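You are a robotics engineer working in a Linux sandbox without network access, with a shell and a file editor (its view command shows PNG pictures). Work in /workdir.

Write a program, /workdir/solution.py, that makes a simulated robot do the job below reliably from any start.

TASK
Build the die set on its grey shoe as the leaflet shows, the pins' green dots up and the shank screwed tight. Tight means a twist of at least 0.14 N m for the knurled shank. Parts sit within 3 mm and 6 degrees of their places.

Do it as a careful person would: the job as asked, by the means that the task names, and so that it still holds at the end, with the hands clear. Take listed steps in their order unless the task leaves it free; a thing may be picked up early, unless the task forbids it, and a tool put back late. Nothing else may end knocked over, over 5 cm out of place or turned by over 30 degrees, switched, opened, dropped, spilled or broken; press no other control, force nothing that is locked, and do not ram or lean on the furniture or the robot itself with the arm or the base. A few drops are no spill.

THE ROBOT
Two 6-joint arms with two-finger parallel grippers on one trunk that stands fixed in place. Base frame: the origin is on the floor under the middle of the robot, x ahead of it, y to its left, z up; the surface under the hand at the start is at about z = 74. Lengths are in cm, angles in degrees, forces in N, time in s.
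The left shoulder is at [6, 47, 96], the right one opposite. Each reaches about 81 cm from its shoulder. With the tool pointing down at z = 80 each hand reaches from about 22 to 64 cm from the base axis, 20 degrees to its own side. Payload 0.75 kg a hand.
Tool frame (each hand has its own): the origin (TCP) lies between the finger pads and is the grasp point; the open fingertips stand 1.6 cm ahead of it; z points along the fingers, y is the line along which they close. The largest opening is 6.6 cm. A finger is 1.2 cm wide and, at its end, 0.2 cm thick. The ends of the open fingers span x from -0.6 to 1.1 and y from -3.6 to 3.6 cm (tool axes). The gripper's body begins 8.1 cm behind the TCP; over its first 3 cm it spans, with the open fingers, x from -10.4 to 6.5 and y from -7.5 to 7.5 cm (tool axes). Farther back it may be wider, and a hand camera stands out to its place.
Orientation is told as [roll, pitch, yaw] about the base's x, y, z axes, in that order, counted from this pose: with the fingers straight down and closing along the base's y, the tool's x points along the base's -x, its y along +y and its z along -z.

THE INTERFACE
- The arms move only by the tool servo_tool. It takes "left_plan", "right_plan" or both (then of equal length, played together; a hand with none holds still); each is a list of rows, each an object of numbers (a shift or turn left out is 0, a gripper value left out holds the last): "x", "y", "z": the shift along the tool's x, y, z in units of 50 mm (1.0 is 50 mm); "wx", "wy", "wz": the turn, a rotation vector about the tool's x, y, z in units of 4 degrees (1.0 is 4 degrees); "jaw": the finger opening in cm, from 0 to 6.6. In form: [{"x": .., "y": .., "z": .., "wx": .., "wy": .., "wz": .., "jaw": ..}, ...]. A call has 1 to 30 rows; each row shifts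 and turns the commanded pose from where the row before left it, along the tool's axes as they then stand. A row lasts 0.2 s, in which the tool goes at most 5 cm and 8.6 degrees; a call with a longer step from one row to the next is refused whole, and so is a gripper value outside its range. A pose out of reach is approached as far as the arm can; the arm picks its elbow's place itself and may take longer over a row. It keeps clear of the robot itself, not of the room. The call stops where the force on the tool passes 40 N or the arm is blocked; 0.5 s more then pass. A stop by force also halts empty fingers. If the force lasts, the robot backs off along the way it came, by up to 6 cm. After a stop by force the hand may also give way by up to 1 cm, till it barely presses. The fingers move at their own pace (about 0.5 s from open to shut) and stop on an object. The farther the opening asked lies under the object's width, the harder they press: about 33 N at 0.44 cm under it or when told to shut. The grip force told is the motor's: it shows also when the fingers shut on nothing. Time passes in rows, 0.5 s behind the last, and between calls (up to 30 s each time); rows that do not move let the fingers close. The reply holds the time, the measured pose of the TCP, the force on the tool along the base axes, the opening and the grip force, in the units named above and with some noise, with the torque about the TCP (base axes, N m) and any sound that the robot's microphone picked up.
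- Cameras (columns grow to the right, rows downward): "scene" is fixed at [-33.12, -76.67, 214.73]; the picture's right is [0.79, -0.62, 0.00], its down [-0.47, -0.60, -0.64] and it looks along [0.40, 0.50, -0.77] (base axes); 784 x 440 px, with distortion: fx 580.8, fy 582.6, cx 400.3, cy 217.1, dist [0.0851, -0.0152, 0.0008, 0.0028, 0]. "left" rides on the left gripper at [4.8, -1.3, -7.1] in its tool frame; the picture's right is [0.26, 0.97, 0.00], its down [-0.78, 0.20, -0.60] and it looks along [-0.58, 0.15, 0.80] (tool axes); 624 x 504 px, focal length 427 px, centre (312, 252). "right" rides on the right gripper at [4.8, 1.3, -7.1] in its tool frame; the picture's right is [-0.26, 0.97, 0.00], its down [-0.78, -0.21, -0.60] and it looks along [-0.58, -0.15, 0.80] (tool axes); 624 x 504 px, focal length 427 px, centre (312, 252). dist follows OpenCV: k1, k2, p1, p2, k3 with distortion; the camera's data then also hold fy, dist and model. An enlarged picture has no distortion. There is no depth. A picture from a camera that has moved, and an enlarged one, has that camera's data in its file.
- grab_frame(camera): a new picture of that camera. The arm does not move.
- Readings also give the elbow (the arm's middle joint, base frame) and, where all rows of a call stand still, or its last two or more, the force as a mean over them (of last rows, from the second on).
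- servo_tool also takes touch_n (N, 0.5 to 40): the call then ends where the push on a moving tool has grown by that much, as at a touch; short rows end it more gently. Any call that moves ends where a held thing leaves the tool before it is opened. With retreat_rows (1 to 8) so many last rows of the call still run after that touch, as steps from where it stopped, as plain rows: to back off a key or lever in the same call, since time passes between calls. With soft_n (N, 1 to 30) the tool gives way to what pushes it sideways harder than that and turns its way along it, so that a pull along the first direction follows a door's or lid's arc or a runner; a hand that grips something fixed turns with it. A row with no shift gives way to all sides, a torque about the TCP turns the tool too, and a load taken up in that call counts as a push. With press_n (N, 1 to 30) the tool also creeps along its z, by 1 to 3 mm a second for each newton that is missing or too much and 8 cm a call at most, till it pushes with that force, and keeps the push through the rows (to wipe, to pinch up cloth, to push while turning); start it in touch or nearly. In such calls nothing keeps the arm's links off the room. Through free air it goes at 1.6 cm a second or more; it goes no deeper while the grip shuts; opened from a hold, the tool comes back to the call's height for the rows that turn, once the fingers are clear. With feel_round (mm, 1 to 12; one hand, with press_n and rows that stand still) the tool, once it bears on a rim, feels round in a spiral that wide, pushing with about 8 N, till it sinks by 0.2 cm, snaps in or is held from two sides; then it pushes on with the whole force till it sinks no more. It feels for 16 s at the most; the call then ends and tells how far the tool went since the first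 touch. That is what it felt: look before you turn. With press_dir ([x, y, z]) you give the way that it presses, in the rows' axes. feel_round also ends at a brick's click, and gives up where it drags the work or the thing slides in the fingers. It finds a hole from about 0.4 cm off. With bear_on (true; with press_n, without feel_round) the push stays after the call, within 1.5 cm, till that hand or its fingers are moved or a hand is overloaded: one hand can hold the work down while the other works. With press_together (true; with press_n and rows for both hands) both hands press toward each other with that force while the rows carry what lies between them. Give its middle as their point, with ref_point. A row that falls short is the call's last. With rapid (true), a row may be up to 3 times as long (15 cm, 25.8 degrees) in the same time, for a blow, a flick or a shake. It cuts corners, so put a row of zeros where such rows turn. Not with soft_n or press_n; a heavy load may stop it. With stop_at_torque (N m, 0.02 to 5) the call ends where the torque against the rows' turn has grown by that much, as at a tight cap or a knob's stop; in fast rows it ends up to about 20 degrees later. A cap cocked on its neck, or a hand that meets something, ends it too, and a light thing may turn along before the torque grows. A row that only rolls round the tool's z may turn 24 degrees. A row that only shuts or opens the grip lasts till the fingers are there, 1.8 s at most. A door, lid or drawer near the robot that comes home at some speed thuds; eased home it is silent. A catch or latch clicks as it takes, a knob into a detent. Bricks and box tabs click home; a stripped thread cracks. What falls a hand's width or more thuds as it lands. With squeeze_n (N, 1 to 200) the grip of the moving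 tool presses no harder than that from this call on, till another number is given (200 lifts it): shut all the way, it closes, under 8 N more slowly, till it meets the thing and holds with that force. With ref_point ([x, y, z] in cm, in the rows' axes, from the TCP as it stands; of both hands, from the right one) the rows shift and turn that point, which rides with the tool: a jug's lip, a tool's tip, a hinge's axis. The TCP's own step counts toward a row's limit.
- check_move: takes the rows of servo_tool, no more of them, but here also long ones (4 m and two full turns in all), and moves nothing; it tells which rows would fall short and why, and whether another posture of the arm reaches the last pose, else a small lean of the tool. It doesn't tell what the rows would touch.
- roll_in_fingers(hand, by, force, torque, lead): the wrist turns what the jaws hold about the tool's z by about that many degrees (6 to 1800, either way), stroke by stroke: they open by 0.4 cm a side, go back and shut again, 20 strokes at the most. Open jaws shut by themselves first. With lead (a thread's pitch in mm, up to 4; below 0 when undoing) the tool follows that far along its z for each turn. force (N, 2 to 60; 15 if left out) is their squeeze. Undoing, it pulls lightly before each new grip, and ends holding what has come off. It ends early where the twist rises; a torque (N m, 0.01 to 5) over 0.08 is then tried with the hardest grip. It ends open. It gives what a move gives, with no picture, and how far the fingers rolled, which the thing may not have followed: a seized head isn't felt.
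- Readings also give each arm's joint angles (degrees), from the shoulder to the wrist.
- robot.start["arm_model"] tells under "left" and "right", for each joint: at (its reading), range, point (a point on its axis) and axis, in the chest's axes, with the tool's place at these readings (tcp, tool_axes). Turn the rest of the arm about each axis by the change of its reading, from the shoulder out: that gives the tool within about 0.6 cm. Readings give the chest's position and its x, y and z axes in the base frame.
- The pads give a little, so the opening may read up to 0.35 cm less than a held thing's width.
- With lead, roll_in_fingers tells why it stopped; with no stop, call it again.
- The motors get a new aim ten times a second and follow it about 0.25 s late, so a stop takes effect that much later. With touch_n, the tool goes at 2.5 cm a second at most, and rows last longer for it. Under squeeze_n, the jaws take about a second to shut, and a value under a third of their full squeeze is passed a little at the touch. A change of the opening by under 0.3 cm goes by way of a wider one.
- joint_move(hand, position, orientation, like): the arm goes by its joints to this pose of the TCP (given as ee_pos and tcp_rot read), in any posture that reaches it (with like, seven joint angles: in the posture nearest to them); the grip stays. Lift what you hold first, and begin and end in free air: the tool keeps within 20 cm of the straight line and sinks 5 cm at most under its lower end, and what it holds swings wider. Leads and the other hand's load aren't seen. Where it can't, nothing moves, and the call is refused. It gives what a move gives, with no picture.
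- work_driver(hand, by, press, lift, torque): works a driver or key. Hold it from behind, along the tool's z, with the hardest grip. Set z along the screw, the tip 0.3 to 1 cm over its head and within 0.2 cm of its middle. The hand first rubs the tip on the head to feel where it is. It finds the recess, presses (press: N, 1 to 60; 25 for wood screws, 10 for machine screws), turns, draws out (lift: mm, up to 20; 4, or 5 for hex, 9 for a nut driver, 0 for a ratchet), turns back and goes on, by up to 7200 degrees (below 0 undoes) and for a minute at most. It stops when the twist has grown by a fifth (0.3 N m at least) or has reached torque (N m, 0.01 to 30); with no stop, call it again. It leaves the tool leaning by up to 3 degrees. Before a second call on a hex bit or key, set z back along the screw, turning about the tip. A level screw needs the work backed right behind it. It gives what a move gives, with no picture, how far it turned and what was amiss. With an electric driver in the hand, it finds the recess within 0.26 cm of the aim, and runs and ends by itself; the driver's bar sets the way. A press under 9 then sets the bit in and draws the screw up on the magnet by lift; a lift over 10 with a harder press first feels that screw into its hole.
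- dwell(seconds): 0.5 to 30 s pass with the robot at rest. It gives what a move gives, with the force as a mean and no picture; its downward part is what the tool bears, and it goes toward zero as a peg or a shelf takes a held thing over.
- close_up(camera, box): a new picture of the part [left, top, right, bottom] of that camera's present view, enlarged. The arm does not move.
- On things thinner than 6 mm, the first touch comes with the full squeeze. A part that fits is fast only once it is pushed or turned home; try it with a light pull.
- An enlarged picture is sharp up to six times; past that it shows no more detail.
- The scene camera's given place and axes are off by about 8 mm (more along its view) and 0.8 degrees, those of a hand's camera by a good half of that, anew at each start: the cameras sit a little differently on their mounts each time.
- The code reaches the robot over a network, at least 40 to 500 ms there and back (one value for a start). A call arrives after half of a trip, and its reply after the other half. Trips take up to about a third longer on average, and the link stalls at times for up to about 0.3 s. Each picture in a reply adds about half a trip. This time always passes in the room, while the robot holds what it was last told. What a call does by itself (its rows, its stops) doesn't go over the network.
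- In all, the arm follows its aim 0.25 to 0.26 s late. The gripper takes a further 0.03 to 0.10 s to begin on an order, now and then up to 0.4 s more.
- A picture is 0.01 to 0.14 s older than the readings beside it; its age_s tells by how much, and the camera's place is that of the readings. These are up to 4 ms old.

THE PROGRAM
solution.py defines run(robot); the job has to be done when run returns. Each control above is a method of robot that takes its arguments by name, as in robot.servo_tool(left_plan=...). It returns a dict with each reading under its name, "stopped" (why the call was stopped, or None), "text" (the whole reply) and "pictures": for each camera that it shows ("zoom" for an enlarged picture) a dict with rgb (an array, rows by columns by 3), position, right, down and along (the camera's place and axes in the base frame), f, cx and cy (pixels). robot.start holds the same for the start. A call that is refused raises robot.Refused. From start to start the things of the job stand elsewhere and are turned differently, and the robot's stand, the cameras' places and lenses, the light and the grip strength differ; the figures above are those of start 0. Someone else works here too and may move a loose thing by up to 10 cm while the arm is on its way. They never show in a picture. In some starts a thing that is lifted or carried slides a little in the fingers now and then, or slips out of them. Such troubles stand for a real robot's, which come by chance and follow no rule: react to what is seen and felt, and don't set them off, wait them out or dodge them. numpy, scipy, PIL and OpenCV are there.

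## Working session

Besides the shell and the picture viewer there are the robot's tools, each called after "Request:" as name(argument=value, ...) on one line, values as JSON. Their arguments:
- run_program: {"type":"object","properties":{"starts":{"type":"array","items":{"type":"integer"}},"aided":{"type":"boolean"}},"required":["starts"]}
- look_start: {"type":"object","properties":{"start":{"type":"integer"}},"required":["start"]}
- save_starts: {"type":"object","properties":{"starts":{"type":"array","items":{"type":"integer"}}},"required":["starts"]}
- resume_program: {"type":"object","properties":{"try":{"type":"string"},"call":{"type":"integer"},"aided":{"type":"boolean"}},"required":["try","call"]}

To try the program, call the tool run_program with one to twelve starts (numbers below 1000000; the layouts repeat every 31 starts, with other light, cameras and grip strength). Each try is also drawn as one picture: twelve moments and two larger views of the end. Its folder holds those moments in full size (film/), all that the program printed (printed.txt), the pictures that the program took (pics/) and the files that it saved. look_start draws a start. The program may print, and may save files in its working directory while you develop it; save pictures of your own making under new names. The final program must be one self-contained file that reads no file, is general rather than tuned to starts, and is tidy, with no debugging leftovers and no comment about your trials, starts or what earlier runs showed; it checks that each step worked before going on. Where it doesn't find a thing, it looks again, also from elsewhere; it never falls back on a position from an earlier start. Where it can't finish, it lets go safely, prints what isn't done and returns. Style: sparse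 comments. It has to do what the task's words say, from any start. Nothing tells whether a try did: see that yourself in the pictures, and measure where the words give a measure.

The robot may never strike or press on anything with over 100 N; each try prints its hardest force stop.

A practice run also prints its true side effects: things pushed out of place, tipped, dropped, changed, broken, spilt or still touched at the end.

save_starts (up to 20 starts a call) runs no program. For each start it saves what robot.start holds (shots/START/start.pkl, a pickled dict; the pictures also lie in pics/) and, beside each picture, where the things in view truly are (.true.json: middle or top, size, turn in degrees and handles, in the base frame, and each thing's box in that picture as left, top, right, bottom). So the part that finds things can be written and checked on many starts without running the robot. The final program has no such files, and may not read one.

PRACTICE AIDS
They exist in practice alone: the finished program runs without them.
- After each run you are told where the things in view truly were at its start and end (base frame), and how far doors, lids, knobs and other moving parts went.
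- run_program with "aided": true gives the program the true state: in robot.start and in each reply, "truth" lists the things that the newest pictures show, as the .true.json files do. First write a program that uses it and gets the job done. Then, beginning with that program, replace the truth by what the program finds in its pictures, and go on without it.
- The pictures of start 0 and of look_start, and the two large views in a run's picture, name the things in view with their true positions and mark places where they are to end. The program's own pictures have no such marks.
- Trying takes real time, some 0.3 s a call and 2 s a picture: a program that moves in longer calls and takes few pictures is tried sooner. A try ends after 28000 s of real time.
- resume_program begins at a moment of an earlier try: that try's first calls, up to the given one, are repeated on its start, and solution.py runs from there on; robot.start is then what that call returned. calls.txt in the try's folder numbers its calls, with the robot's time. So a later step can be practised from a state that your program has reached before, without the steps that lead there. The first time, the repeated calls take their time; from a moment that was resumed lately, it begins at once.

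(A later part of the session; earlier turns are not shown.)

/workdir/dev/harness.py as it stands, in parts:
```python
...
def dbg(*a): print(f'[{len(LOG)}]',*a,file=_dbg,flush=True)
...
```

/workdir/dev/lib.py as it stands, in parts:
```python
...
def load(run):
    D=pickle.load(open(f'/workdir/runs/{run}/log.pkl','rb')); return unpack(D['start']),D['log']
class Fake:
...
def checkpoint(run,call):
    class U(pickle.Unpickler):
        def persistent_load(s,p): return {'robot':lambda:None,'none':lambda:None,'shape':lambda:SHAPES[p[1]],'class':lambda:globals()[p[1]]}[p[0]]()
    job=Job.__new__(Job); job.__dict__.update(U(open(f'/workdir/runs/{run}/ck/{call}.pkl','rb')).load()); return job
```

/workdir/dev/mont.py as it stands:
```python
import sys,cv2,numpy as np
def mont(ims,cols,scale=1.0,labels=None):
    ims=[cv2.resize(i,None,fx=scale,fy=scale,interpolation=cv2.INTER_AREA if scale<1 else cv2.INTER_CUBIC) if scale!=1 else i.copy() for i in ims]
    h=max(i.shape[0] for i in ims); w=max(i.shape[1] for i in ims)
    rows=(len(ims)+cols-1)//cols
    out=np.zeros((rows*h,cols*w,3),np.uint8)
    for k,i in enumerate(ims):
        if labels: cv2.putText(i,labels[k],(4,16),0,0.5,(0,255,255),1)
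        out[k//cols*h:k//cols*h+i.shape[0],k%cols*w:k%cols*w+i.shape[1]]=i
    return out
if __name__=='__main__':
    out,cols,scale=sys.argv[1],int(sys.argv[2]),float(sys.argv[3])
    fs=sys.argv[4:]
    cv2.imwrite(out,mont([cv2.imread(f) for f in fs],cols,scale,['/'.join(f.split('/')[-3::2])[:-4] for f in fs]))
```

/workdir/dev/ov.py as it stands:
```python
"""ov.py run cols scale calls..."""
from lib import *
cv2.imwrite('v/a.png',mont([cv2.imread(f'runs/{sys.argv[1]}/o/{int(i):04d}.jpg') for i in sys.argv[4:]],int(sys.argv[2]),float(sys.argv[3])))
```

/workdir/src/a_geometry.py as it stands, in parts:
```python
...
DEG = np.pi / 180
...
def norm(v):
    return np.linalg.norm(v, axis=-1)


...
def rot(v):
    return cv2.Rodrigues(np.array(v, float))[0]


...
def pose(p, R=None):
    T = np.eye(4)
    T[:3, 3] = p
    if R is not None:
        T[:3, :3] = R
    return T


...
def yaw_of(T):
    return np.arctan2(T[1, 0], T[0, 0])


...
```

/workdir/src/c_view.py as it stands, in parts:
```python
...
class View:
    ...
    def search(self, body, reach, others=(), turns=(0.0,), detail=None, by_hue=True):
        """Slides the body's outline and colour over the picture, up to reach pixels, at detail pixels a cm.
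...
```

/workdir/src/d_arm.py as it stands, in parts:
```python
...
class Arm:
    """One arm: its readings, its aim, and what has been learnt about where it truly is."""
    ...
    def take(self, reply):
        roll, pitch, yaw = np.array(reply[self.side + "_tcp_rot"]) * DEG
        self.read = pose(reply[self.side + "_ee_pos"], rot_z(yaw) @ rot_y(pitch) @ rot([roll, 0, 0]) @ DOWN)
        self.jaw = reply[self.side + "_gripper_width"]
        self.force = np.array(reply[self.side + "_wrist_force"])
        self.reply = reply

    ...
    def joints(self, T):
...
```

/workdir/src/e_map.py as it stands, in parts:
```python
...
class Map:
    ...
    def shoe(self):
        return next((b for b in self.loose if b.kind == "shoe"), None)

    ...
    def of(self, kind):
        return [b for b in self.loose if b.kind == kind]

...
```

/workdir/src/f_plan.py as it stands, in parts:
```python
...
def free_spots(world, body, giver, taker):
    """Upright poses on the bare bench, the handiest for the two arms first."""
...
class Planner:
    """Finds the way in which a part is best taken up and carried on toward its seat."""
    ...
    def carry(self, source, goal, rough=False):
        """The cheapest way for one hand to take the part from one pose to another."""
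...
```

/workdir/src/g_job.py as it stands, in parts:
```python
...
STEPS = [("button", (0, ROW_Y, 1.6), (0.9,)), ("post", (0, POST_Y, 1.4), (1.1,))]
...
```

View /workdir/v/a.png

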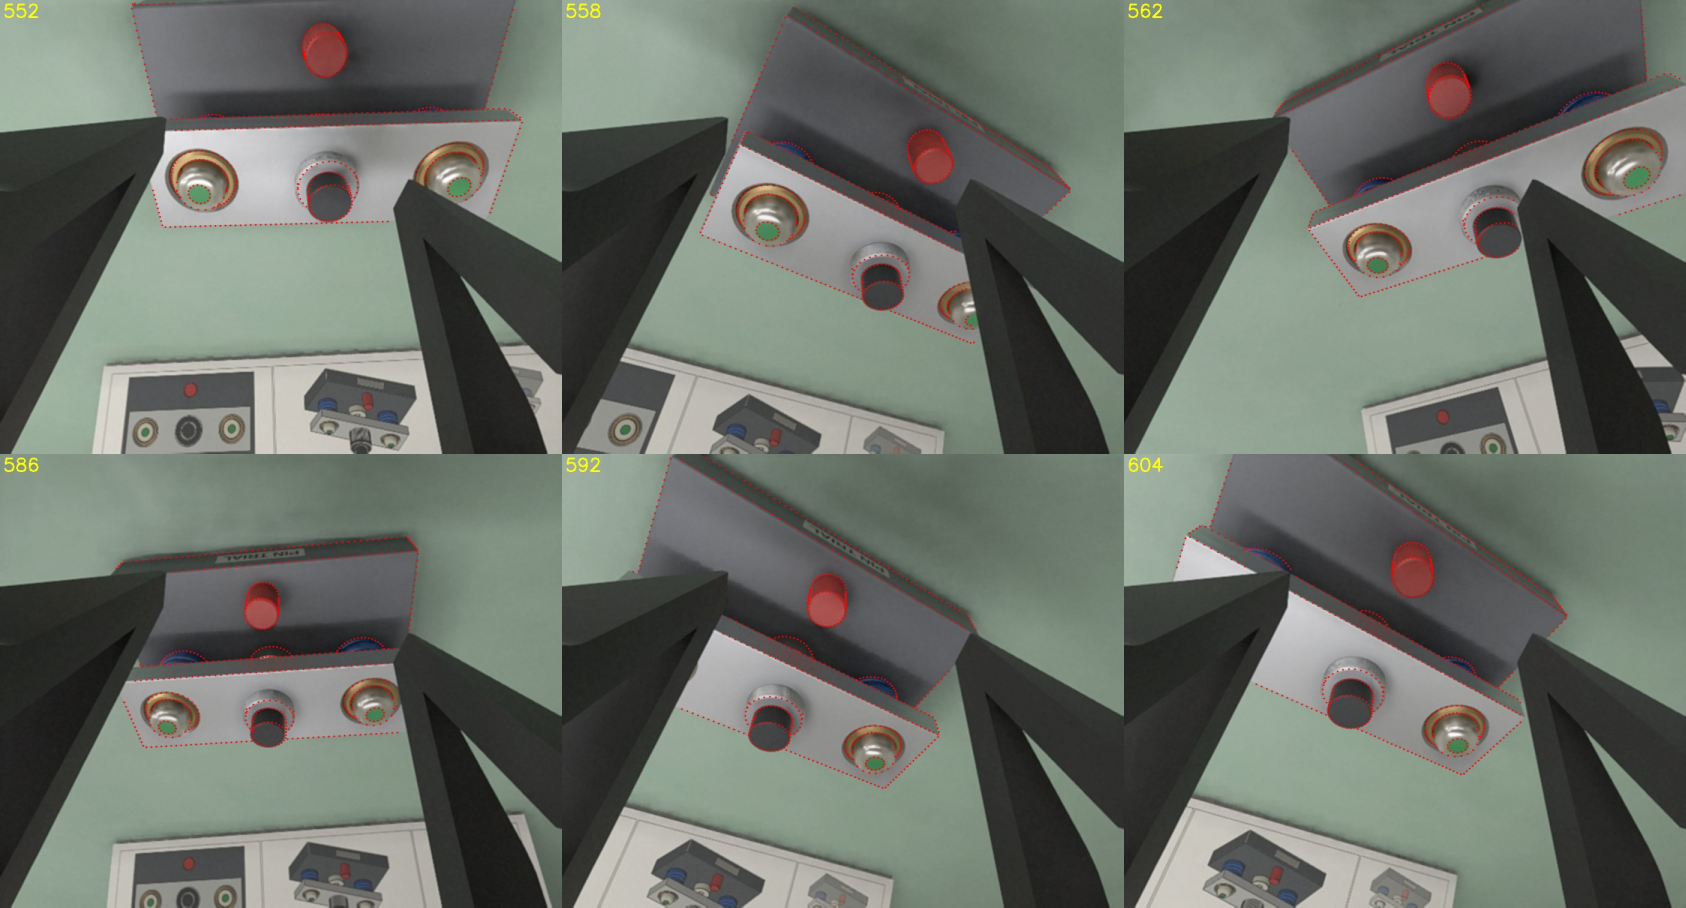

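```bash
cd /workdir; cat > dev/exq.py <<'E'
import glob,re,sys,numpy as np,collections
T=collections.defaultdict(list);F=collections.defaultdict(list)
for f in sorted(glob.glob('/workdir/runs/0*/dbg.txt')):
    if int(f.split('/')[3][:3])<int(sys.argv[1]): continue
    for l in open(f):
        m=re.search(r'examine (\w+) \[(.*?)\] (\S+) (\S+) \(\[(.*?)\], \[.*?\], (\S+),',l)
        if m:
            p=np.array(m[2].split(),float); t=np.array(m[5].split(','),float); ok=np.linalg.norm(p-t)<1 and (abs(float(m[3])-float(m[6]))<15 or m[1]=='spring')
            (T if ok else F)[m[1]].append(round(float(m[4]),2))
for k in set(T)|set(F): print(k,'true',sorted(T[k]),'\n   false',sorted(F[k])[-12:])
E
python3 dev/exq.py 25; cat dev/t_ident.py; echo; sed -n '/DROP plate/,$p' runs/027_start143/dbg.txt | grep -v PIC | cut -c1-170 | head -70
```

```text
bush true [1.05, 1.16, 1.17, 1.2] 
   false []
shank true [0.98, 1.1] 
   false [0.68, 0.68, 0.68, 0.69, 0.69, 0.7, 0.71, 0.74, 0.75, 0.77, 1.05, 1.29]
spring true [1.16, 1.17] 
   false [1.07, 1.17, 1.24, 1.27]
pin true [0.86, 0.88, 0.96, 1.02, 1.15, 1.22, 1.24, 1.31] 
   false [1.13, 1.3]
punch true [0.71, 0.84, 0.92, 0.99] 
   false []
post true [] 
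   false [1.17, 1.17]
button true [1.03, 1.19, 1.25, 1.29] 
   false [0.59, 0.75, 0.89, 0.93, 1.05]
plate true [1.17, 1.22] 
   false [0.39, 0.39, 0.41, 0.41, 0.41, 0.42, 0.45, 0.47, 0.49, 0.5, 1.16, 1.22]
from shots import *
ims=[]; far=len(sys.argv)>1
def leaf(v):
    L=Leaflet.__new__(Leaflet); L.T=v.leaf; return L
for s in [s for s in shots() if s["kind"] in os.environ.get("K",s["kind"])]:
    c=np.array(s['c'])
    for v in (s['views'][:1] if far else s['views'][1:]):
        t=time.time(); known=[b for b in v.bodies]
        if far:
            S=strangers(v,s['kind'],known,leaf(v)); R=[identify(v,s['kind'],u,known) for u in S]
            print(s['run'][-3:],v.n,s['kind'],s['tilt'],[f"{norm(u-v.project(c)):.0f}px q{quality(b):.2f} e{norm(b.middle-c):.1f} t{lean_of(b.T)/DEG:.0f}" for u,b in zip(S,R)],f'{time.time()-t:.1f}s')
            if not R: continue
            b=max(R,key=quality)
        else:
            b=identify(v,s['kind'],v.project(c)+[15,-10],known)
        if b.kind=='pin' and not far: print(f'{groove(v,b.T):.3f}/{groove(v,b.reversed()):.3f}',end=' ')
        im=draw(v,[b],1,known); uv=v.project(c); r=int(5*v.f/v.depth(c))*(2 if s['kind']=='plate' else 1)
        cv2.circle(im,tuple(int(x) for x in v.project(apply(b.T,[0,0,b.shape.height]))),5,(0,255,255),-1)
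        im=cv2.resize(cv2.getRectSubPix(im,(2*r,2*r),tuple(map(float,uv))),(200,200),interpolation=cv2.INTER_AREA)
        cv2.putText(im,f"{v.n} q{quality(b):.2f} e{norm(b.middle-c):.1f} t{lean_of(b.T)/DEG:.0f}/{s['tilt']:.0f}",(2,12),0,.42,(0,255,255),1); ims.append(im)
cv2.imwrite('v/b.png' if far else 'v/a.png',mont(ims,8,1))

[447] DROP plate 11
[448] TROUBLE the plate has slipped out of the hand
[453]  examine plate [41.01 12.46 77.25] 4.998798533101044 0.25620610515276593 ([43.5, 6.1, 79.2], [76.5, 82.0], 61, -102.0)
[455]  examine plate [41.95 12.47 77.9 ] 3.530624313326767 0.39401129881540936 ([43.5, 6.1, 79.2], [76.5, 82.0], 61, -102.0)
[486]  strained 0.1 [('shoe', 0.5, 0.51)]
[486]  strained 0.3 [('shoe', 0.48, 0.48)]
[503]  examine plate [19.5  56.94 74.54] 2.769579056947121 0.39197730802302994 ([43.5, 6.1, 79.2], [76.5, 82.0], 61, -102.0)
[507] TROUBLE the arm does not get there
[515]  examine plate [41.13 12.14 78.03] 16.781445835964906 0.41920308272043866 ([43.5, 6.1, 79.2], [76.5, 82.0], 61, -102.0)
[517]  examine plate [41.8  13.35 78.5 ] 5.343260981577793 0.41084949175516766 ([43.5, 6.1, 79.2], [76.5, 82.0], 61, -102.0)
[537]  examine plate [66.25 25.45 74.72] 8.51365974632337 0.16524218506043492 ([43.5, 6.1, 79.2], [76.5, 82.0], 61, -102.0)
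[539]  examine plate [69.23 30.89 74.82] 4.770011255390428 0.25723912318547565 ([43.5, 6.1, 79.2], [76.5, 82.0], 61, -102.0)
[548]  strained 0.1 [('shoe', 0.47, 0.47)]
[548]  strained 0.3 [('shoe', 0.49, 0.47)]
[565]  examine plate [18.89 50.71 75.6 ] 4.993473323795795 0.3488779862721761 ([43.5, 6.1, 79.2], [76.5, 82.0], 61, -102.0)
[569] TROUBLE the arm does not get there
[595]  examine plate [65.97 24.86 74.94] 1.633591546778478 0.1720792599213429 ([43.5, 6.1, 79.2], [76.5, 82.0], 61, -102.0)
[597]  examine plate [71.56 23.65 75.2 ] 6.0519094384768515 0.2002947429815928 ([43.5, 6.1, 79.2], [76.5, 82.0], 61, -102.0)
[623]  examine plate [19.9  57.22 74.67] 2.119261261692826 0.4854271610577901 ([43.5, 6.1, 79.2], [76.5, 82.0], 61, -102.0)
[627] TROUBLE the arm does not get there
[633]  examine plate [41.22 12.08 77.56] 17.80591688724323 0.41412270069122314 ([43.5, 6.1, 79.2], [76.5, 82.0], 61, -102.0)
[635]  examine plate [41.8  13.13 79.45] 5.792620159488774 0.3602320471613341 ([43.5, 6.1, 79.2], [76.5, 82.0], 61, -102.0)
[657]  examine plate [83.97 27.59 75.07] 3.7420033122279435 0.08054077128569286 ([43.5, 6.1, 79.2], [76.5, 82.0], 61, -102.0)
[659]  examine plate [68.05 25.72 75.24] 5.003840642533734 0.22796788811683655 ([43.5, 6.1, 79.2], [76.5, 82.0], 61, -102.0)
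[667]  examine plate [19.54 35.29 75.32] 13.127368371231851 0.2495372196038564 ([43.5, 6.1, 79.2], [76.5, 82.0], 61, -102.0)
[669]  examine plate [19.42 34.   75.11] 6.8235821388884474 0.14430789950056974 ([43.5, 6.1, 79.2], [76.5, 82.0], 61, -102.0)
[672]  strained 0.1 [('shoe', 0.5, 0.48)]
[672]  strained 0.3 [('shoe', 0.48, 0.44)]
[689]  examine plate [19.62 52.01 75.82] 14.240330071999798 0.49612973122852555 ([43.5, 6.1, 79.2], [76.5, 82.0], 61, -102.0)
[693] TROUBLE the arm does not get there
[726]  strained 0.1 [('shoe', 0.47, 0.45)]
[726]  strained 0.3 [('shoe', 0.5, 0.49)]
[743]  examine plate [18.78 51.01 76.01] 1.7840852640898734 0.3747670354628067 ([43.5, 6.1, 79.2], [76.5, 82.0], 61, -102.0)
[747] TROUBLE the arm does not get there
[755]  examine plate [41.05 12.17 77.71] 4.126158094318579 0.3177441656589508 ([43.5, 6.1, 79.2], [76.5, 82.0], 61, -102.0)
[757]  examine plate [41.79 13.48 78.46] 5.429843835887761 0.4743692874908447 ([43.5, 6.1, 79.2], [76.5, 82.0], 61, -102.0)
[759]  examine plate [41.28 12.24 78.18] 12.402228764958261 0.3316255807876587 ([43.5, 6.1, 79.2], [76.5, 82.0], 61, -102.0)
[761]  examine plate [41.35 11.4  78.25] 12.056819137766848 0.4527209798494975 ([43.5, 6.1, 79.2], [76.5, 82.0], 61, -102.0)
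[763]  examine plate [44.7  12.07 81.77] 3.1931657537784695 0.06566840658585231 ([43.5, 6.1, 79.2], [76.5, 82.0], 61, -102.0)
[765]  examine plate [41.07 12.09 77.63] 5.832983027740051 0.31591657797495526 ([43.5, 6.1, 79.2], [76.5, 82.0], 61, -102.0)
[792]  strained 0.1 [('shoe', 0.51, 0.44)]
[792]  strained 0.3 [('shoe', 0.49, 0.45)]
[809]  examine plate [19.87 56.9  74.77] 6.2214744682078 0.30243804192291307 ([43.5, 6.1, 79.2], [76.5, 82.0], 61, -102.0)
[813] TROUBLE the arm does not get there
[846]  strained 0.1 [('shoe', 0.48, 0.47)]
[846]  strained 0.3 [('shoe', 0.48, 0.43)]
[848]  examine plate [ 19.24 -12.68  76.39] 2.3656525170316733 0.25600646424636797 ([43.5, 6.1, 79.2], [76.5, 82.0], 61, -102.0)
[850]  examine plate [ 20.14 -17.68  74.72] 4.823644373843369 0.18286861175865068 ([43.5, 6.1, 79.2], [76.5, 82.0], 61, -102.0)
[867]  examine plate [19.07 50.1  75.11] 4.857188056379057 0.16709309816360474 ([43.5, 6.1, 79.2], [76.5, 82.0], 61, -102.0)
[871] TROUBLE the arm does not get there
[904]  strained 0.1 [('shoe', 0.48, 0.47)]
[904]  strained 0.3 [('shoe', 0.49, 0.46)]
[921]  examine plate [19.3  51.46 75.45] 2.4307285776885665 0.19290950894355774 ([43.5, 6.1, 79.2], [76.5, 82.0], 61, -102.0)
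[925] TROUBLE the arm does not get there
[958]  strained 0.1 [('shoe', 0.45, 0.44)]
[958]  strained 0.3 [('shoe', 0.46, 0.47)]
[975]  examine plate [19.79 57.22 74.98] 7.672097441439398 0.33780402097946555 ([43.5, 6.1, 79.2], [76.5, 82.0], 61, -102.0)
[979] TROUBLE the arm does not get there
[1011]  examine plate [18.26 32.99 75.19] 0.9686549324695476 0.07098093753059705 ([43.5, 6.1, 79.2], [76.5, 82.0], 61, -102.0)
[1013]  strained 0.1 [('holder', 0.75, 0.28)]
[1013]  examine plate [18.48 29.34 75.08] 0.5144916714455585 0.05690550059080124 ([43.5, 6.1, 79.2], [76.5, 82.0], 61, -102.0)
[1016]  strained 0.1 [('shoe', 0.52, 0.42)]
[1016]  strained 0.3 [('shoe', 0.52, 0.45)]
[1033]  examine plate [18.78 50.85 75.82] 1.9045865363445373 0.4106896122296651 ([43.5, 6.1, 79.2], [76.5, 82.0], 61, -102.0)
[1037] TROUBLE the arm does not get there
```

```bash
cd /workdir; python3 dev/ov.py 027_start143 3 0.6 451 453 455 503 515 517; python3 dev/rd.py 027_start143 left 500 510 | cut -c1-260; grep STOPPED runs/027_start143/dbg.txt | head -5; cat dev/rd.py
```

```text
500 servo 7 947.0 [24.64, 49.59, 95.66] [3.0, 16.4, 13.1] 6.59 0.1 [0.9, 0.2, 5.0] [-17.1, 129.9] 
501 grab_frame []
502 servo 11 955.8 [19.53, 49.03, 91.18] [4.2, -0.5, 60.0] 6.59 0.0 [4.9, -1.1, 2.1] [-35.0, 150.4] 
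503 grab_frame []
504 servo 17 958.4 [19.5, 49.03, 91.16] [4.2, -0.5, 59.9] 6.59 0.0 [4.5, -0.3, 1.7] [-35.0, 150.5] 
505 servo 17 959.5 [19.48, 49.03, 91.15] [4.3, -0.5, 59.9] 6.59 0.0 [4.3, 0.6, 0.6] [-35.0, 150.5] 
506 servo 17 960.5 [19.46, 49.02, 91.12] [4.3, -0.5, 59.9] 6.59 0.0 [5.0, 0.1, 0.8] [-35.1, 150.6] 
507 servo 17 961.5 [19.45, 49.02, 91.11] [4.3, -0.5, 59.9] 6.59 0.1 [4.5, 0.9, 0.8] [-35.1, 150.6] 
508 servo 29 968.0 [41.37, 11.03, 94.53] [3.9, 13.1, -44.6] 6.59 0.1 [-12.5, 11.4, -3.7] [43.6, 45.8] 
509 grab_frame []
510 servo 13 989.3 [41.2, 6.46, 94.38] [3.8, 3.7, 24.4] 6.59 0.1 [-9.7, 12.4, -2.4] [44.8, 43.0] 
[411] STOPPED stopped in row 5 (right hand): the force on the tool passed its limit at 40 N (the readings are from after the stop); the commanded pose is now the measured one
[412] STOPPED stopped in row 5 (right hand): the force on the tool passed its limit at 40 N (the readings are from after the stop); the commanded pose is now the measured one
[413] STOPPED stopped in row 5 (right hand): the force on the tool passed its limit at 40 N (the readings are from after the stop); the commanded pose is now the measured one
[414] STOPPED stopped in row 6 (right hand): the force on the tool passed its limit at 40 N (the readings are from after the stop); the commanded pose is now the measured one
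[417] STOPPED stopped in row 6 (right hand): the force on the tool passed its limit at 40 N (the readings are from after the stop); the commanded pose is now the measured one
"""rd.py run side a b: readings"""
from lib import *
st,L=load(sys.argv[1]); h=sys.argv[2]
for i in range(int(sys.argv[3]),int(sys.argv[4])+1):
    n,k,r=L[i-1]
    if h+'_ee_pos' in r: print(i,n[:5],len(k.get(h+'_plan',[])),r.get('clock'),r[h+'_ee_pos'],r[h+'_tcp_rot'],r[h+'_gripper_width'],r[h+'_finger_force'],r[h+'_wrist_force'],r[h+'_joint angles'][1:4:2],(r.get('stopped') or '')[:60])
    else: print(i,n,[(t['centre'],t['tilt']) for t in r.get('truth') or [] if len(sys.argv)>5 and sys.argv[5] in t['name']])
```

View /workdir/v/a.png

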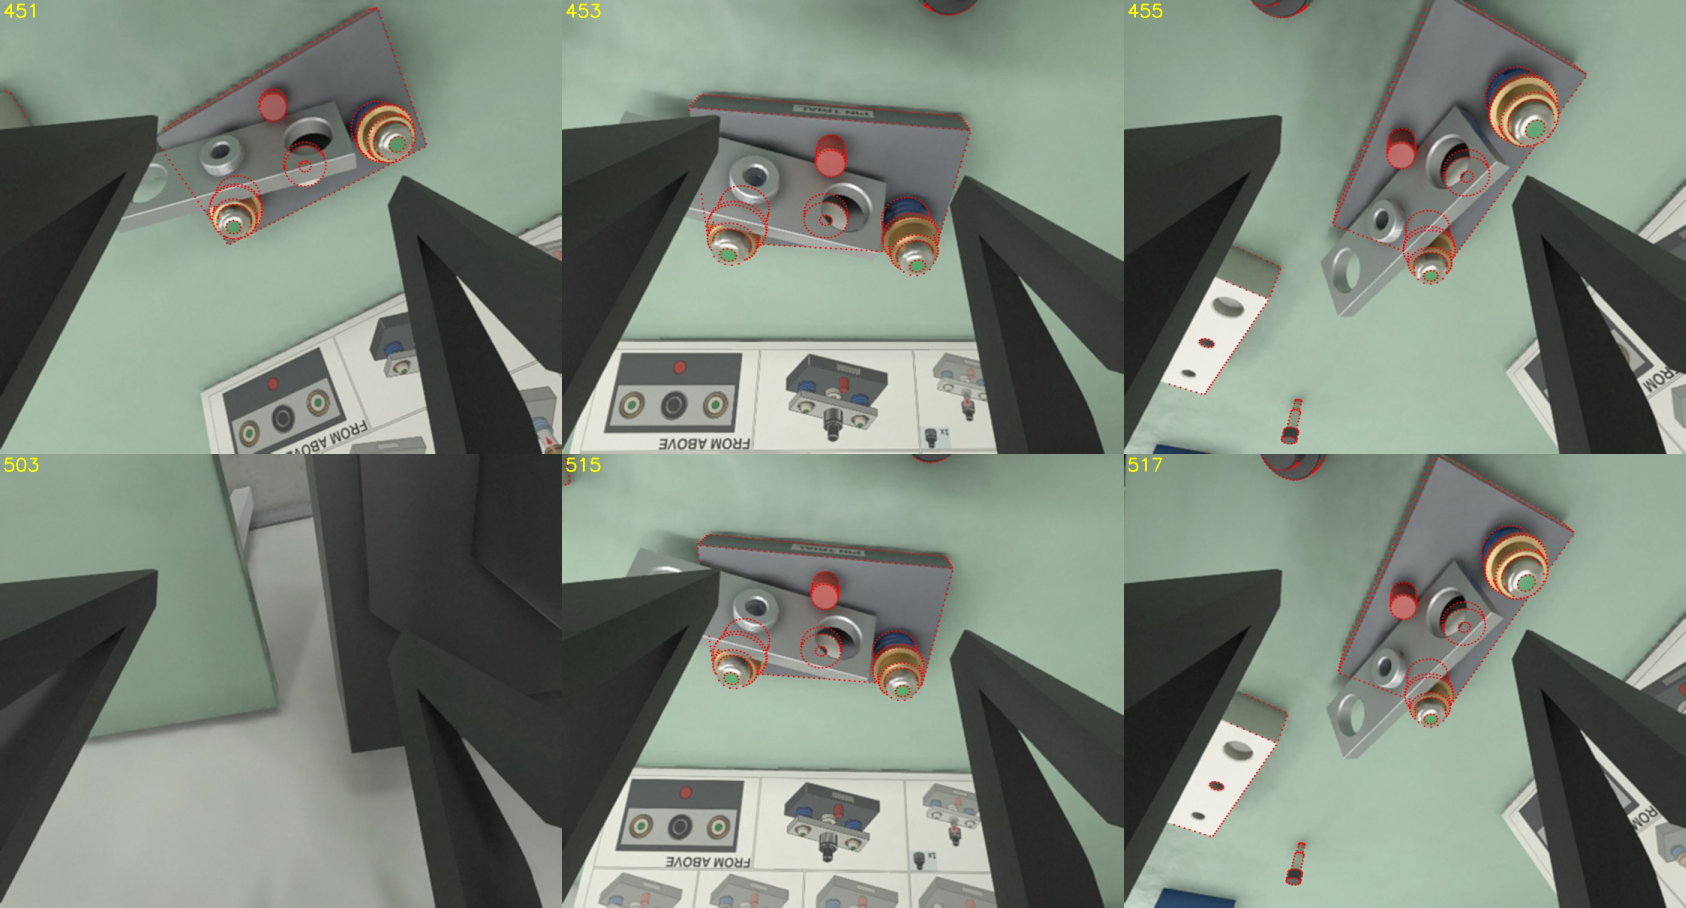

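```bash
cd /workdir; sed -n '/===== plate/,/DROP plate/p' runs/027_start143/dbg.txt | grep -v PIC | cut -c1-150 | head -40; python3 dev/rd.py 027_start143 right 405 428 | cut -c1-200; cd dev; python3 - <<'E'
from lib import *
st,L=load('027_start143')
print(L[503][2]['text'][:700]); print(L[503][1]['left_plan'][:3])
E
```

```text
[380] ===== plate right 40  0.0 [51.23 -9.11] 0 -> [46.7  11.92 79.24] 0 102
[395]  slide? 5.47 6.68
[395]  SLID plate [-0.17 -0.11  0.21 -0.02 -1.05  0.61] 0.58
[397]  slide? 5.22 5.22
[401]  slide? 4.79 5.03
[411] STOPPED stopped in row 5 (right hand): the force on the tool passed its limit at 40 N (the readings are from after the stop); the commanded pose
[411]  entry [-0.32  0.33  4.73] [ 0.9 -0.9] -1.6
[412] STOPPED stopped in row 5 (right hand): the force on the tool passed its limit at 40 N (the readings are from after the stop); the commanded pose
[412]   sink 0 None [-0.3   0.46  5.16] [ 0.8  -1.22] -1.4
[413] STOPPED stopped in row 5 (right hand): the force on the tool passed its limit at 40 N (the readings are from after the stop); the commanded pose
[413]   sink 1.5 None [-0.13  0.29  5.24] [ 0.25 -0.91] -1.9
[414] STOPPED stopped in row 6 (right hand): the force on the tool passed its limit at 40 N (the readings are from after the stop); the commanded pose
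[414]   sink 3 None [-0.02  0.48  6.57] [ 0.1  -1.76] -1.4
[416]  slide? 4.71 4.52
[417] STOPPED stopped in row 6 (right hand): the force on the tool passed its limit at 40 N (the readings are from after the stop); the commanded pose
[417]  entry [-0.45  0.27  5.78] [ 1.75 -1.16] -2.8
[418] STOPPED stopped in row 6 (right hand): the force on the tool passed its limit at 40 N (the readings are from after the stop); the commanded pose
[418]   sink 0 None [-0.69  0.61  8.33] [ 2.75 -2.66] 0.7
[419] STOPPED stopped in row 26 (right hand): the force on the tool passed its limit at 40 N (the readings are from after the stop); the commanded pos
[419]   sink 1.5 None [-0.37  0.42  7.02] [ 1.45 -1.89] -2.0
[420] STOPPED stopped in row 22 (right hand): the force on the tool passed its limit at 40 N (the readings are from after the stop); the commanded pos
[420]   sink 3 None [-0.19  0.68  7.83] [ 0.98 -2.71] -2.2
[421] STOPPED stopped in row 6 (right hand): the force on the tool passed its limit at 40 N (the readings are from after the stop); the commanded pose
[421] TROUBLE the hand does not get there with the plate
[422] STOPPED stopped in row 3 (right hand): the force on the tool passed its limit at 40 N (the readings are from after the stop); the commanded pose
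[425]  slide? 5.63 6.11
[429]  slide? 6.2 6.23
[430]   sink 0 0.0 [ 0.11 -0.06  0.18] [-0.34  0.13] 2.1
[431]   sink 0 0.0 [ 0.05 -0.09  0.13] [-0.14  0.22] 0.0
[432]   sink 2.0 None [-0.04 -0.01 -0.01] [0.03 0.32] 2.2
[433]  slide? 6.41 6.48
[433]  home 0 -0.006201986934811998 0.5662473756215369 2.2 ([45.2, -9.5, 75.2], [74.0, 76.4], 2, -90.0)
[437] ===== plate right 40  0.0 [45.11 -7.93] 0 -> [46.63 11.99 79.24] 0 93
[447]  slide? 6.92 7.02
[447] DROP plate 11
405 servo 5 585.8 [47.4, 10.83, 85.52] [-6.9, -43.3, 95.9] 4.99 28.9 [-2.0, -1.4, -7.3] [66.6, 28.1] 
406 servo 5 587.3 [47.24, 10.48, 84.47] [-5.0, -42.0, 94.3] 4.99 28.9 [-17.6, -19.1, 2.2] [67.4, 27.9] 
407 servo 2 588.3 [47.24, 10.55, 84.01] [-5.3, -42.1, 94.6] 4.99 28.9 [9.7, 10.6, -2.7] [67.8, 28.1] 
408 servo 4 589.7 [47.27, 10.75, 84.94] [-5.7, -42.8, 94.9] 4.99 28.9 [7.3, 7.5, -7.7] [67.4, 27.4] 
409 servo 4 591.1 [47.03, 10.43, 83.22] [-4.7, -41.9, 94.2] 4.99 29.2 [8.0, 9.0, -4.0] [67.8, 29.5] 
410 servo 7 593.0 [47.46, 10.91, 86.35] [-7.0, -43.3, 95.9] 4.99 28.5 [15.9, 16.9, -4.2] [66.8, 26.3] 
411 servo 5 594.9 [47.42, 10.91, 86.39] [-6.8, -43.3, 96.0] 4.99 28.7 [-6.0, -6.0, -1.6] [66.9, 25.8] stopped in row 5 (right hand): the force on the tool passed 
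412 servo 5 596.7 [47.52, 10.9, 86.84] [-7.2, -43.2, 96.2] 4.99 29.5 [7.3, 8.3, -1.4] [67.0, 24.9] stopped in row 5 (right hand): the force on the tool passed 
413 servo 6 598.2 [47.36, 10.77, 86.91] [-6.7, -42.7, 96.2] 4.99 28.4 [10.2, 9.9, -1.9] [66.9, 24.7] stopped in row 5 (right hand): the force on the tool passed 
414 servo 9 599.8 [47.5, 10.69, 88.27] [-7.8, -42.5, 97.1] 4.99 29.3 [-1.4, -1.1, -1.4] [66.2, 23.3] stopped in row 6 (right hand): the force on the tool passed 
415 servo 7 602.0 [47.19, 10.52, 85.0] [-5.2, -42.1, 94.7] 4.99 28.9 [-14.3, -15.5, -1.1] [67.2, 27.4] 
416 grab_frame []
417 servo 6 606.1 [47.32, 11.03, 87.41] [-6.9, -43.3, 96.1] 4.99 28.7 [8.5, 9.7, -2.8] [66.8, 24.1] stopped in row 6 (right hand): the force on the tool passed 
418 servo 8 607.7 [47.58, 11.25, 90.0] [-9.1, -44.2, 97.5] 4.99 29.6 [-7.6, -9.1, 0.7] [65.8, 21.7] stopped in row 6 (right hand): the force on the tool passed 
419 servo 30 613.4 [47.42, 10.99, 88.68] [-7.8, -43.0, 96.6] 4.99 29.4 [7.5, 7.9, -2.0] [66.4, 22.5] stopped in row 26 (right hand): the force on the tool passed
420 servo 30 618.2 [47.62, 10.84, 89.51] [-8.8, -42.5, 97.0] 4.99 29.1 [7.4, 8.7, -2.2] [66.0, 21.5] stopped in row 22 (right hand): the force on the tool passed
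421 servo 7 620.0 [47.47, 10.94, 90.43] [-8.6, -43.3, 97.6] 4.99 29.1 [4.3, 4.5, -1.5] [65.8, 20.5] stopped in row 6 (right hand): the force on the tool passed 
422 servo 22 621.8 [46.75, 9.98, 84.12] [-4.0, -39.8, 94.7] 4.99 29.0 [-3.8, -3.5, -3.8] [67.2, 27.9] stopped in row 3 (right hand): the force on the tool passed 
423 servo 30 628.5 [45.78, -9.92, 83.07] [-6.6, -39.2, 95.3] 4.99 29.4 [2.2, 1.1, 0.9] [35.3, 93.2] 
424 servo 2 629.4 [45.83, -9.9, 81.13] [-6.6, -39.3, 95.1] 4.99 29.1 [1.1, 0.3, 1.3] [37.6, 93.3] 
425 grab_frame []
426 servo 7 633.4 [44.74, -10.11, 75.79] [-3.2, -37.8, 92.5] 4.99 28.9 [-5.6, -5.4, 7.0] [43.7, 93.5] 
427 servo 4 634.8 [45.5, -10.67, 76.01] [-4.6, -37.5, 92.7] 4.99 28.6 [8.0, 5.0, -10.0] [43.4, 93.5] 
428 servo 2 635.8 [45.36, -10.32, 76.53] [-4.8, -37.9, 93.2] 4.99 28.8 [3.1, 3.4, -9.7] [42.9, 93.5] 
clock: 958.4
left_ee_pos: [19.5, 49.03, 91.16]
left_tcp_rot: [4.2, -0.5, 59.9]
left_wrist_force: [4.5, -0.3, 1.7]
left_torque: [-0.04, 0.15, 0.02]
left_gripper_width: 6.59
left_finger_force: 0.0
left_joint angles: [-4.4, -35.0, 0.0, 150.5, -3.0, 67.8, 56.7]
left_elbow: [-6.3, 46.0, 123.99]
left hand out of reach, approached as far as the arm can: row 2 (row 2: the arm would meet the robot's body; short by 0.4 cm and 4.0 degrees)
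right_ee_pos: [27.78, -46.56, 107.22]
right_tcp_rot: [0.7, -3.8, 5.2]
right_wrist_force: [3.8, 0.9, -0.1]
right_torque: [-0.09, -0.11, -0.02]
right_gripper_width: 6.59
right_finger_force: 0.0
right_joint angles: [0.2, -29.2, 0.0, 115.3, 1.1, 90.3, -5.1]
right_elbow: 
[{'x': 0.0, 'y': 0.0, 'z': 0.0, 'wx': 0.0, 'wy': 0.0, 'wz': 0.0, 'jaw': 6.6}, {'x': -0.01280751396497123, 'y': 0.0887262490514079, 'z': 0.00830139179324206, 'wx': 0.0033799422217109273, 'wy': 0.01852051588006999, 'wz': 1.234277112995711}, {'x': -0.005134632502360288, 'y': 0.08950171062254794, 'z': 0.008268744469609412, 'wx': 0.0033799422217109386, 'wy': 0.018520515880069994, 'wz': 1.234277112995711}]
```

```bash
cd /workdir; cat dev/plan_all.py; ls runs/027_start143/ck | sort -n | tr '\n' ' '; cd dev; python3 - <<'E'
from lib import *
j=checkpoint('027_start143',380); w=j.world
for b in w.bodies: print(b.kind,b.middle,round(yaw_of(b.T)/DEG))
print(w.leaflet.T[:3,3],w.front)
b=w.of('plate')[0]; P=Planner(w,b); goal=w.shoe.T@pose(STEPS[8][1])
g=P.carry(b.T,b.T,rough=True); print('giver',g.arm.side,g.cost)
S=free_spots(w,b,g.arm,w.arms[0]); print(len(S))
for T in S[:60:2]:
    a=P.carry(b.T,T,rough=True); c=P.carry(T,goal)
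    print(T[:2,3],round(yaw_of(T)/DEG),a.arm and a.arm.side,round(min(999,a.cost)),c.arm and c.arm.side,round(min(999,c.cost)))
E
```

```text
from lib import *
def world_of(s):
    st=pickle.load(open(f'shots/{s}/start.pkl','rb')); arms=[Arm(Fake(st),h) for h in ('left','right')]; M=Map(arms)
    for b in true_bodies(s): M.add(b,spread_of())
    for t in true_things(s):
        if t['name']=='leaflet':
            y=wrap(t['yaw']*DEG,np.pi/2); M.leaflet.T=pose([*t['centre'][:2],74],rot_z(y))@pose([-9,0,0])
    return M
def chain(M,b,goal):
    o=[]
    for _ in range(4):
        c=Planner(M,b).next_carry(goal)
        if not c: return o+['FAIL']
        o.append(f"{c.arm.side[0].upper()}{np.arctan2(-c.hold.grip[0,2],-c.hold.grip[2,2])/DEG+.01:.0f}"+'m'*c.hold.makeshift+('_' if lean_of(c.goal)>1 else '')); b.T=c.goal
        if c.goal is goal: return o
    return o+['LOOP']
if __name__=='__main__':
  for s in range(int(sys.argv[1]),31,2):
    M=world_of(s); out=[]; t0=time.time()
    for kind,seat,_ in STEPS:
        c=M.of(kind)
        if not c: out.append('?'); continue
        b=max(c,key=lambda b:norm(b.middle-M.arms[0].shoulder)); o=chain(M,b,M.shoe.T@pose(seat))
        out.append(kind[:2]+':'+'>'.join(o)); M.build_in(b,pose(seat))
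    print(f'{s:2d}',' '.join(o for o in out if o[3:] not in ('L0','L4','L8')),round(time.time()-t0))
22.pkl 37.pkl 75.pkl 115.pkl 160.pkl 197.pkl 201.pkl 226.pkl 270.pkl 302.pkl 332.pkl 380.pkl 421.pkl 448.pkl 507.pkl 569.pkl 627.pkl 693.pkl 747.pkl 813.pkl 871.pkl 925.pkl 979.pkl 1037.pkl holder [ 33.774 -13.599  75.975] 81
plate [51.229 -9.106 75.128] 31
shoe [45.007 11.922 75.211] -90
punch [ 45.478 -26.973  76.439] 0
shank [32.228 17.219 76.414] 0
button [46.705 11.922 76.579] -90
post [41.904 11.919 77.011] -90
pin [46.706  6.322 78.087] -90
pin [46.698 17.522 78.09 ] -90
spring [46.707  6.322 77.577] -90
spring [46.699 17.522 77.58 ] -90
bush [46.704  6.322 79.637] -90
bush [46.696 17.522 79.64 ] -90
[64.  11.5 74. ] 22.5
giver right 2.2237282188090584
738
[43. -8.] 90 right 13 right 114
[ 45. -10.] 90 right 7 right 94
[ 47. -10.] 60 right 3 right 91
[ 43. -10.] 90 right 11 right 106
[45. -8.] 120 right 10 left 77
[47. -8.] 60 right 3 right 98
[ 45. -10.] 60 right 3 None 999
[ 47. -12.] 90 right 7 right 94
[49. -2.] 0 right 29 right 111
[49. -4.] 0 right 8 right 102
[ 49. -10.] 60 right 3 right 91
[ 49. -10.] 120 right 11 right 98
[ 45. -12.] 60 right 3 None 999
[51. -4.] 0 right 11 right 94
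[49. -6.] 0 right 6 None 999
[47. -8.] 30 right 3 None 999
[35. 28.] 0 left 81 left 10
[49. -8.] 0 right 6 None 999
[ 49. -12.] 60 right 4 right 91
[ 49. -12.] 120 right 11 right 98
[ 47. -12.] 120 right 11 right 98
[51. -6.] 0 right 8 right 94
[49. -8.] 60 right 3 right 91
[ 43. -14.] 90 right 8 right 104
[ 49. -10.] 150 right 10 right 97
[35. 26.] 0 left 80 left 10
[ 45. -14.] 60 right 3 None 999
[51. -8.] 30 right 2 right 97
[ 47. -14.] 90 right 7 None 999
[39. 28.] 0 left 79 left 10
```

```bash
cd /workdir/dev; python3 - <<'E'
from lib import *
st,L=load('027_start143'); arm=Arm(Fake(st),'right')
for i in range(396,412):
    n,k,r=L[i-1]
    if 'right_plan' not in k: continue
    aim=arm.read; q0=arm.joints(aim); p0=aim[:3,3]
    for w in k['right_plan']: aim=aim@pose(np.array([w.get(a,0) for a in 'xyz'])*5,rot(np.array([w.get('w'+a,0) for a in 'xyz'])*4*DEG))
    arm.take(r)
    print(i,'cmd',np.round((arm.joints(aim)-q0)/DEG,2),np.round(aim[:3,3]-p0,2),'went',np.round((arm.joints(arm.read)-q0)/DEG,2),np.round(arm.read[:3,3]-p0,2),[l[:110] for l in r['text'].split('\n') if 'reach' in l])
E
```

```text
396 cmd [ -9.87  34.06 -51.42  27.23  -2.84 -45.67] [12.18 17.37  1.15] went [ -12.93   35.64  -17.81   32.43  -49.22 -120.4 ] [ 17.7   17.11 -17.97] []
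398 cmd [ -0.56  12.07 -16.22  -1.91   3.67   3.57] [ 2.11  1.26 -3.99] went [ -0.56  12.56 -17.17  -1.82   3.88   3.5 ] [ 2.17  1.38 -3.95] []
399 cmd [ 0.63 -0.59 -0.27  0.63  0.44 -0.47] [-0.74  0.64  0.95] went [ 0.47  0.15 -1.2   0.35  0.98 -0.26] [-0.58  0.49  0.57] []
400 cmd [-0.48  0.01  1.23 -0.32 -0.54  0.63] [ 0.44 -0.59 -0.85] went [-0.19  0.08  0.35 -0.53 -0.04  1.56] [ 0.22 -0.31 -0.42] []
402 cmd [-0.25  1.52  0.82  2.27 -1.07 -2.74] [-0.22 -0.03 -1.95] went [-0.27  0.57  1.04  1.95 -0.98 -2.92] [-0.08 -0.02 -1.  ] []
403 cmd [ 0.17 -0.76 -0.5   0.11 -0.34  0.95] [0.1  0.41 1.36] went [-0.04 -0.13 -0.92  0.78 -0.17  0.33] [0.16 0.35 0.95] []
404 cmd [ 0.15 -0.82  1.94 -1.15 -0.35  0.04] [-0.15 -0.35 -0.48] went [ 0.2   0.41  1.78 -1.1  -0.49  0.4 ] [-0.3  -0.44 -1.85] []
405 cmd [-0.14 -1.6  -1.99  0.49  0.18 -0.41] [0.61 0.61 3.42] went [-0.13 -1.33 -0.27  0.56 -0.55 -0.9 ] [0.43 0.34 1.99] []
406 cmd [ 0.08  3.   -0.39 -0.8   1.02  1.27] [-0.59 -0.62 -3.67] went [-0.05  0.87 -0.41 -0.73  1.09  1.23] [-0.16 -0.35 -1.05] []
407 cmd [ 0.06 -0.78  0.77  0.79 -0.76 -0.96] [-0.03  0.23  0.65] went [ 0.05  0.35  0.23  0.26 -0.67 -0.58] [ 0.    0.07 -0.46] []
408 cmd [-0.06 -1.85 -0.12  0.17  0.08 -0.  ] [0.27 0.26 2.37] went [ 0.03 -0.5  -0.45  0.23  0.24  0.13] [0.03 0.2  0.93] []
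409 cmd [-0.02  1.72  0.58 -0.23  0.03 -0.  ] [-0.33 -0.46 -2.55] went [ 0.01  0.35  2.15  0.36 -1.16 -0.85] [-0.24 -0.32 -1.72] []
410 cmd [ 0.   -1.42 -3.1  -0.87  1.37  1.23] [0.57 0.55 3.61] went [ 0.01 -0.96 -3.33 -0.88  1.84  1.26] [0.43 0.48 3.13] []
411 cmd [ 0.    3.22  0.73  0.51 -0.35 -0.44] [-0.59 -0.52 -4.34] went [-0.04  0.24 -0.57  0.09  0.52 -0.01] [-0.04  0.    0.04] []
```

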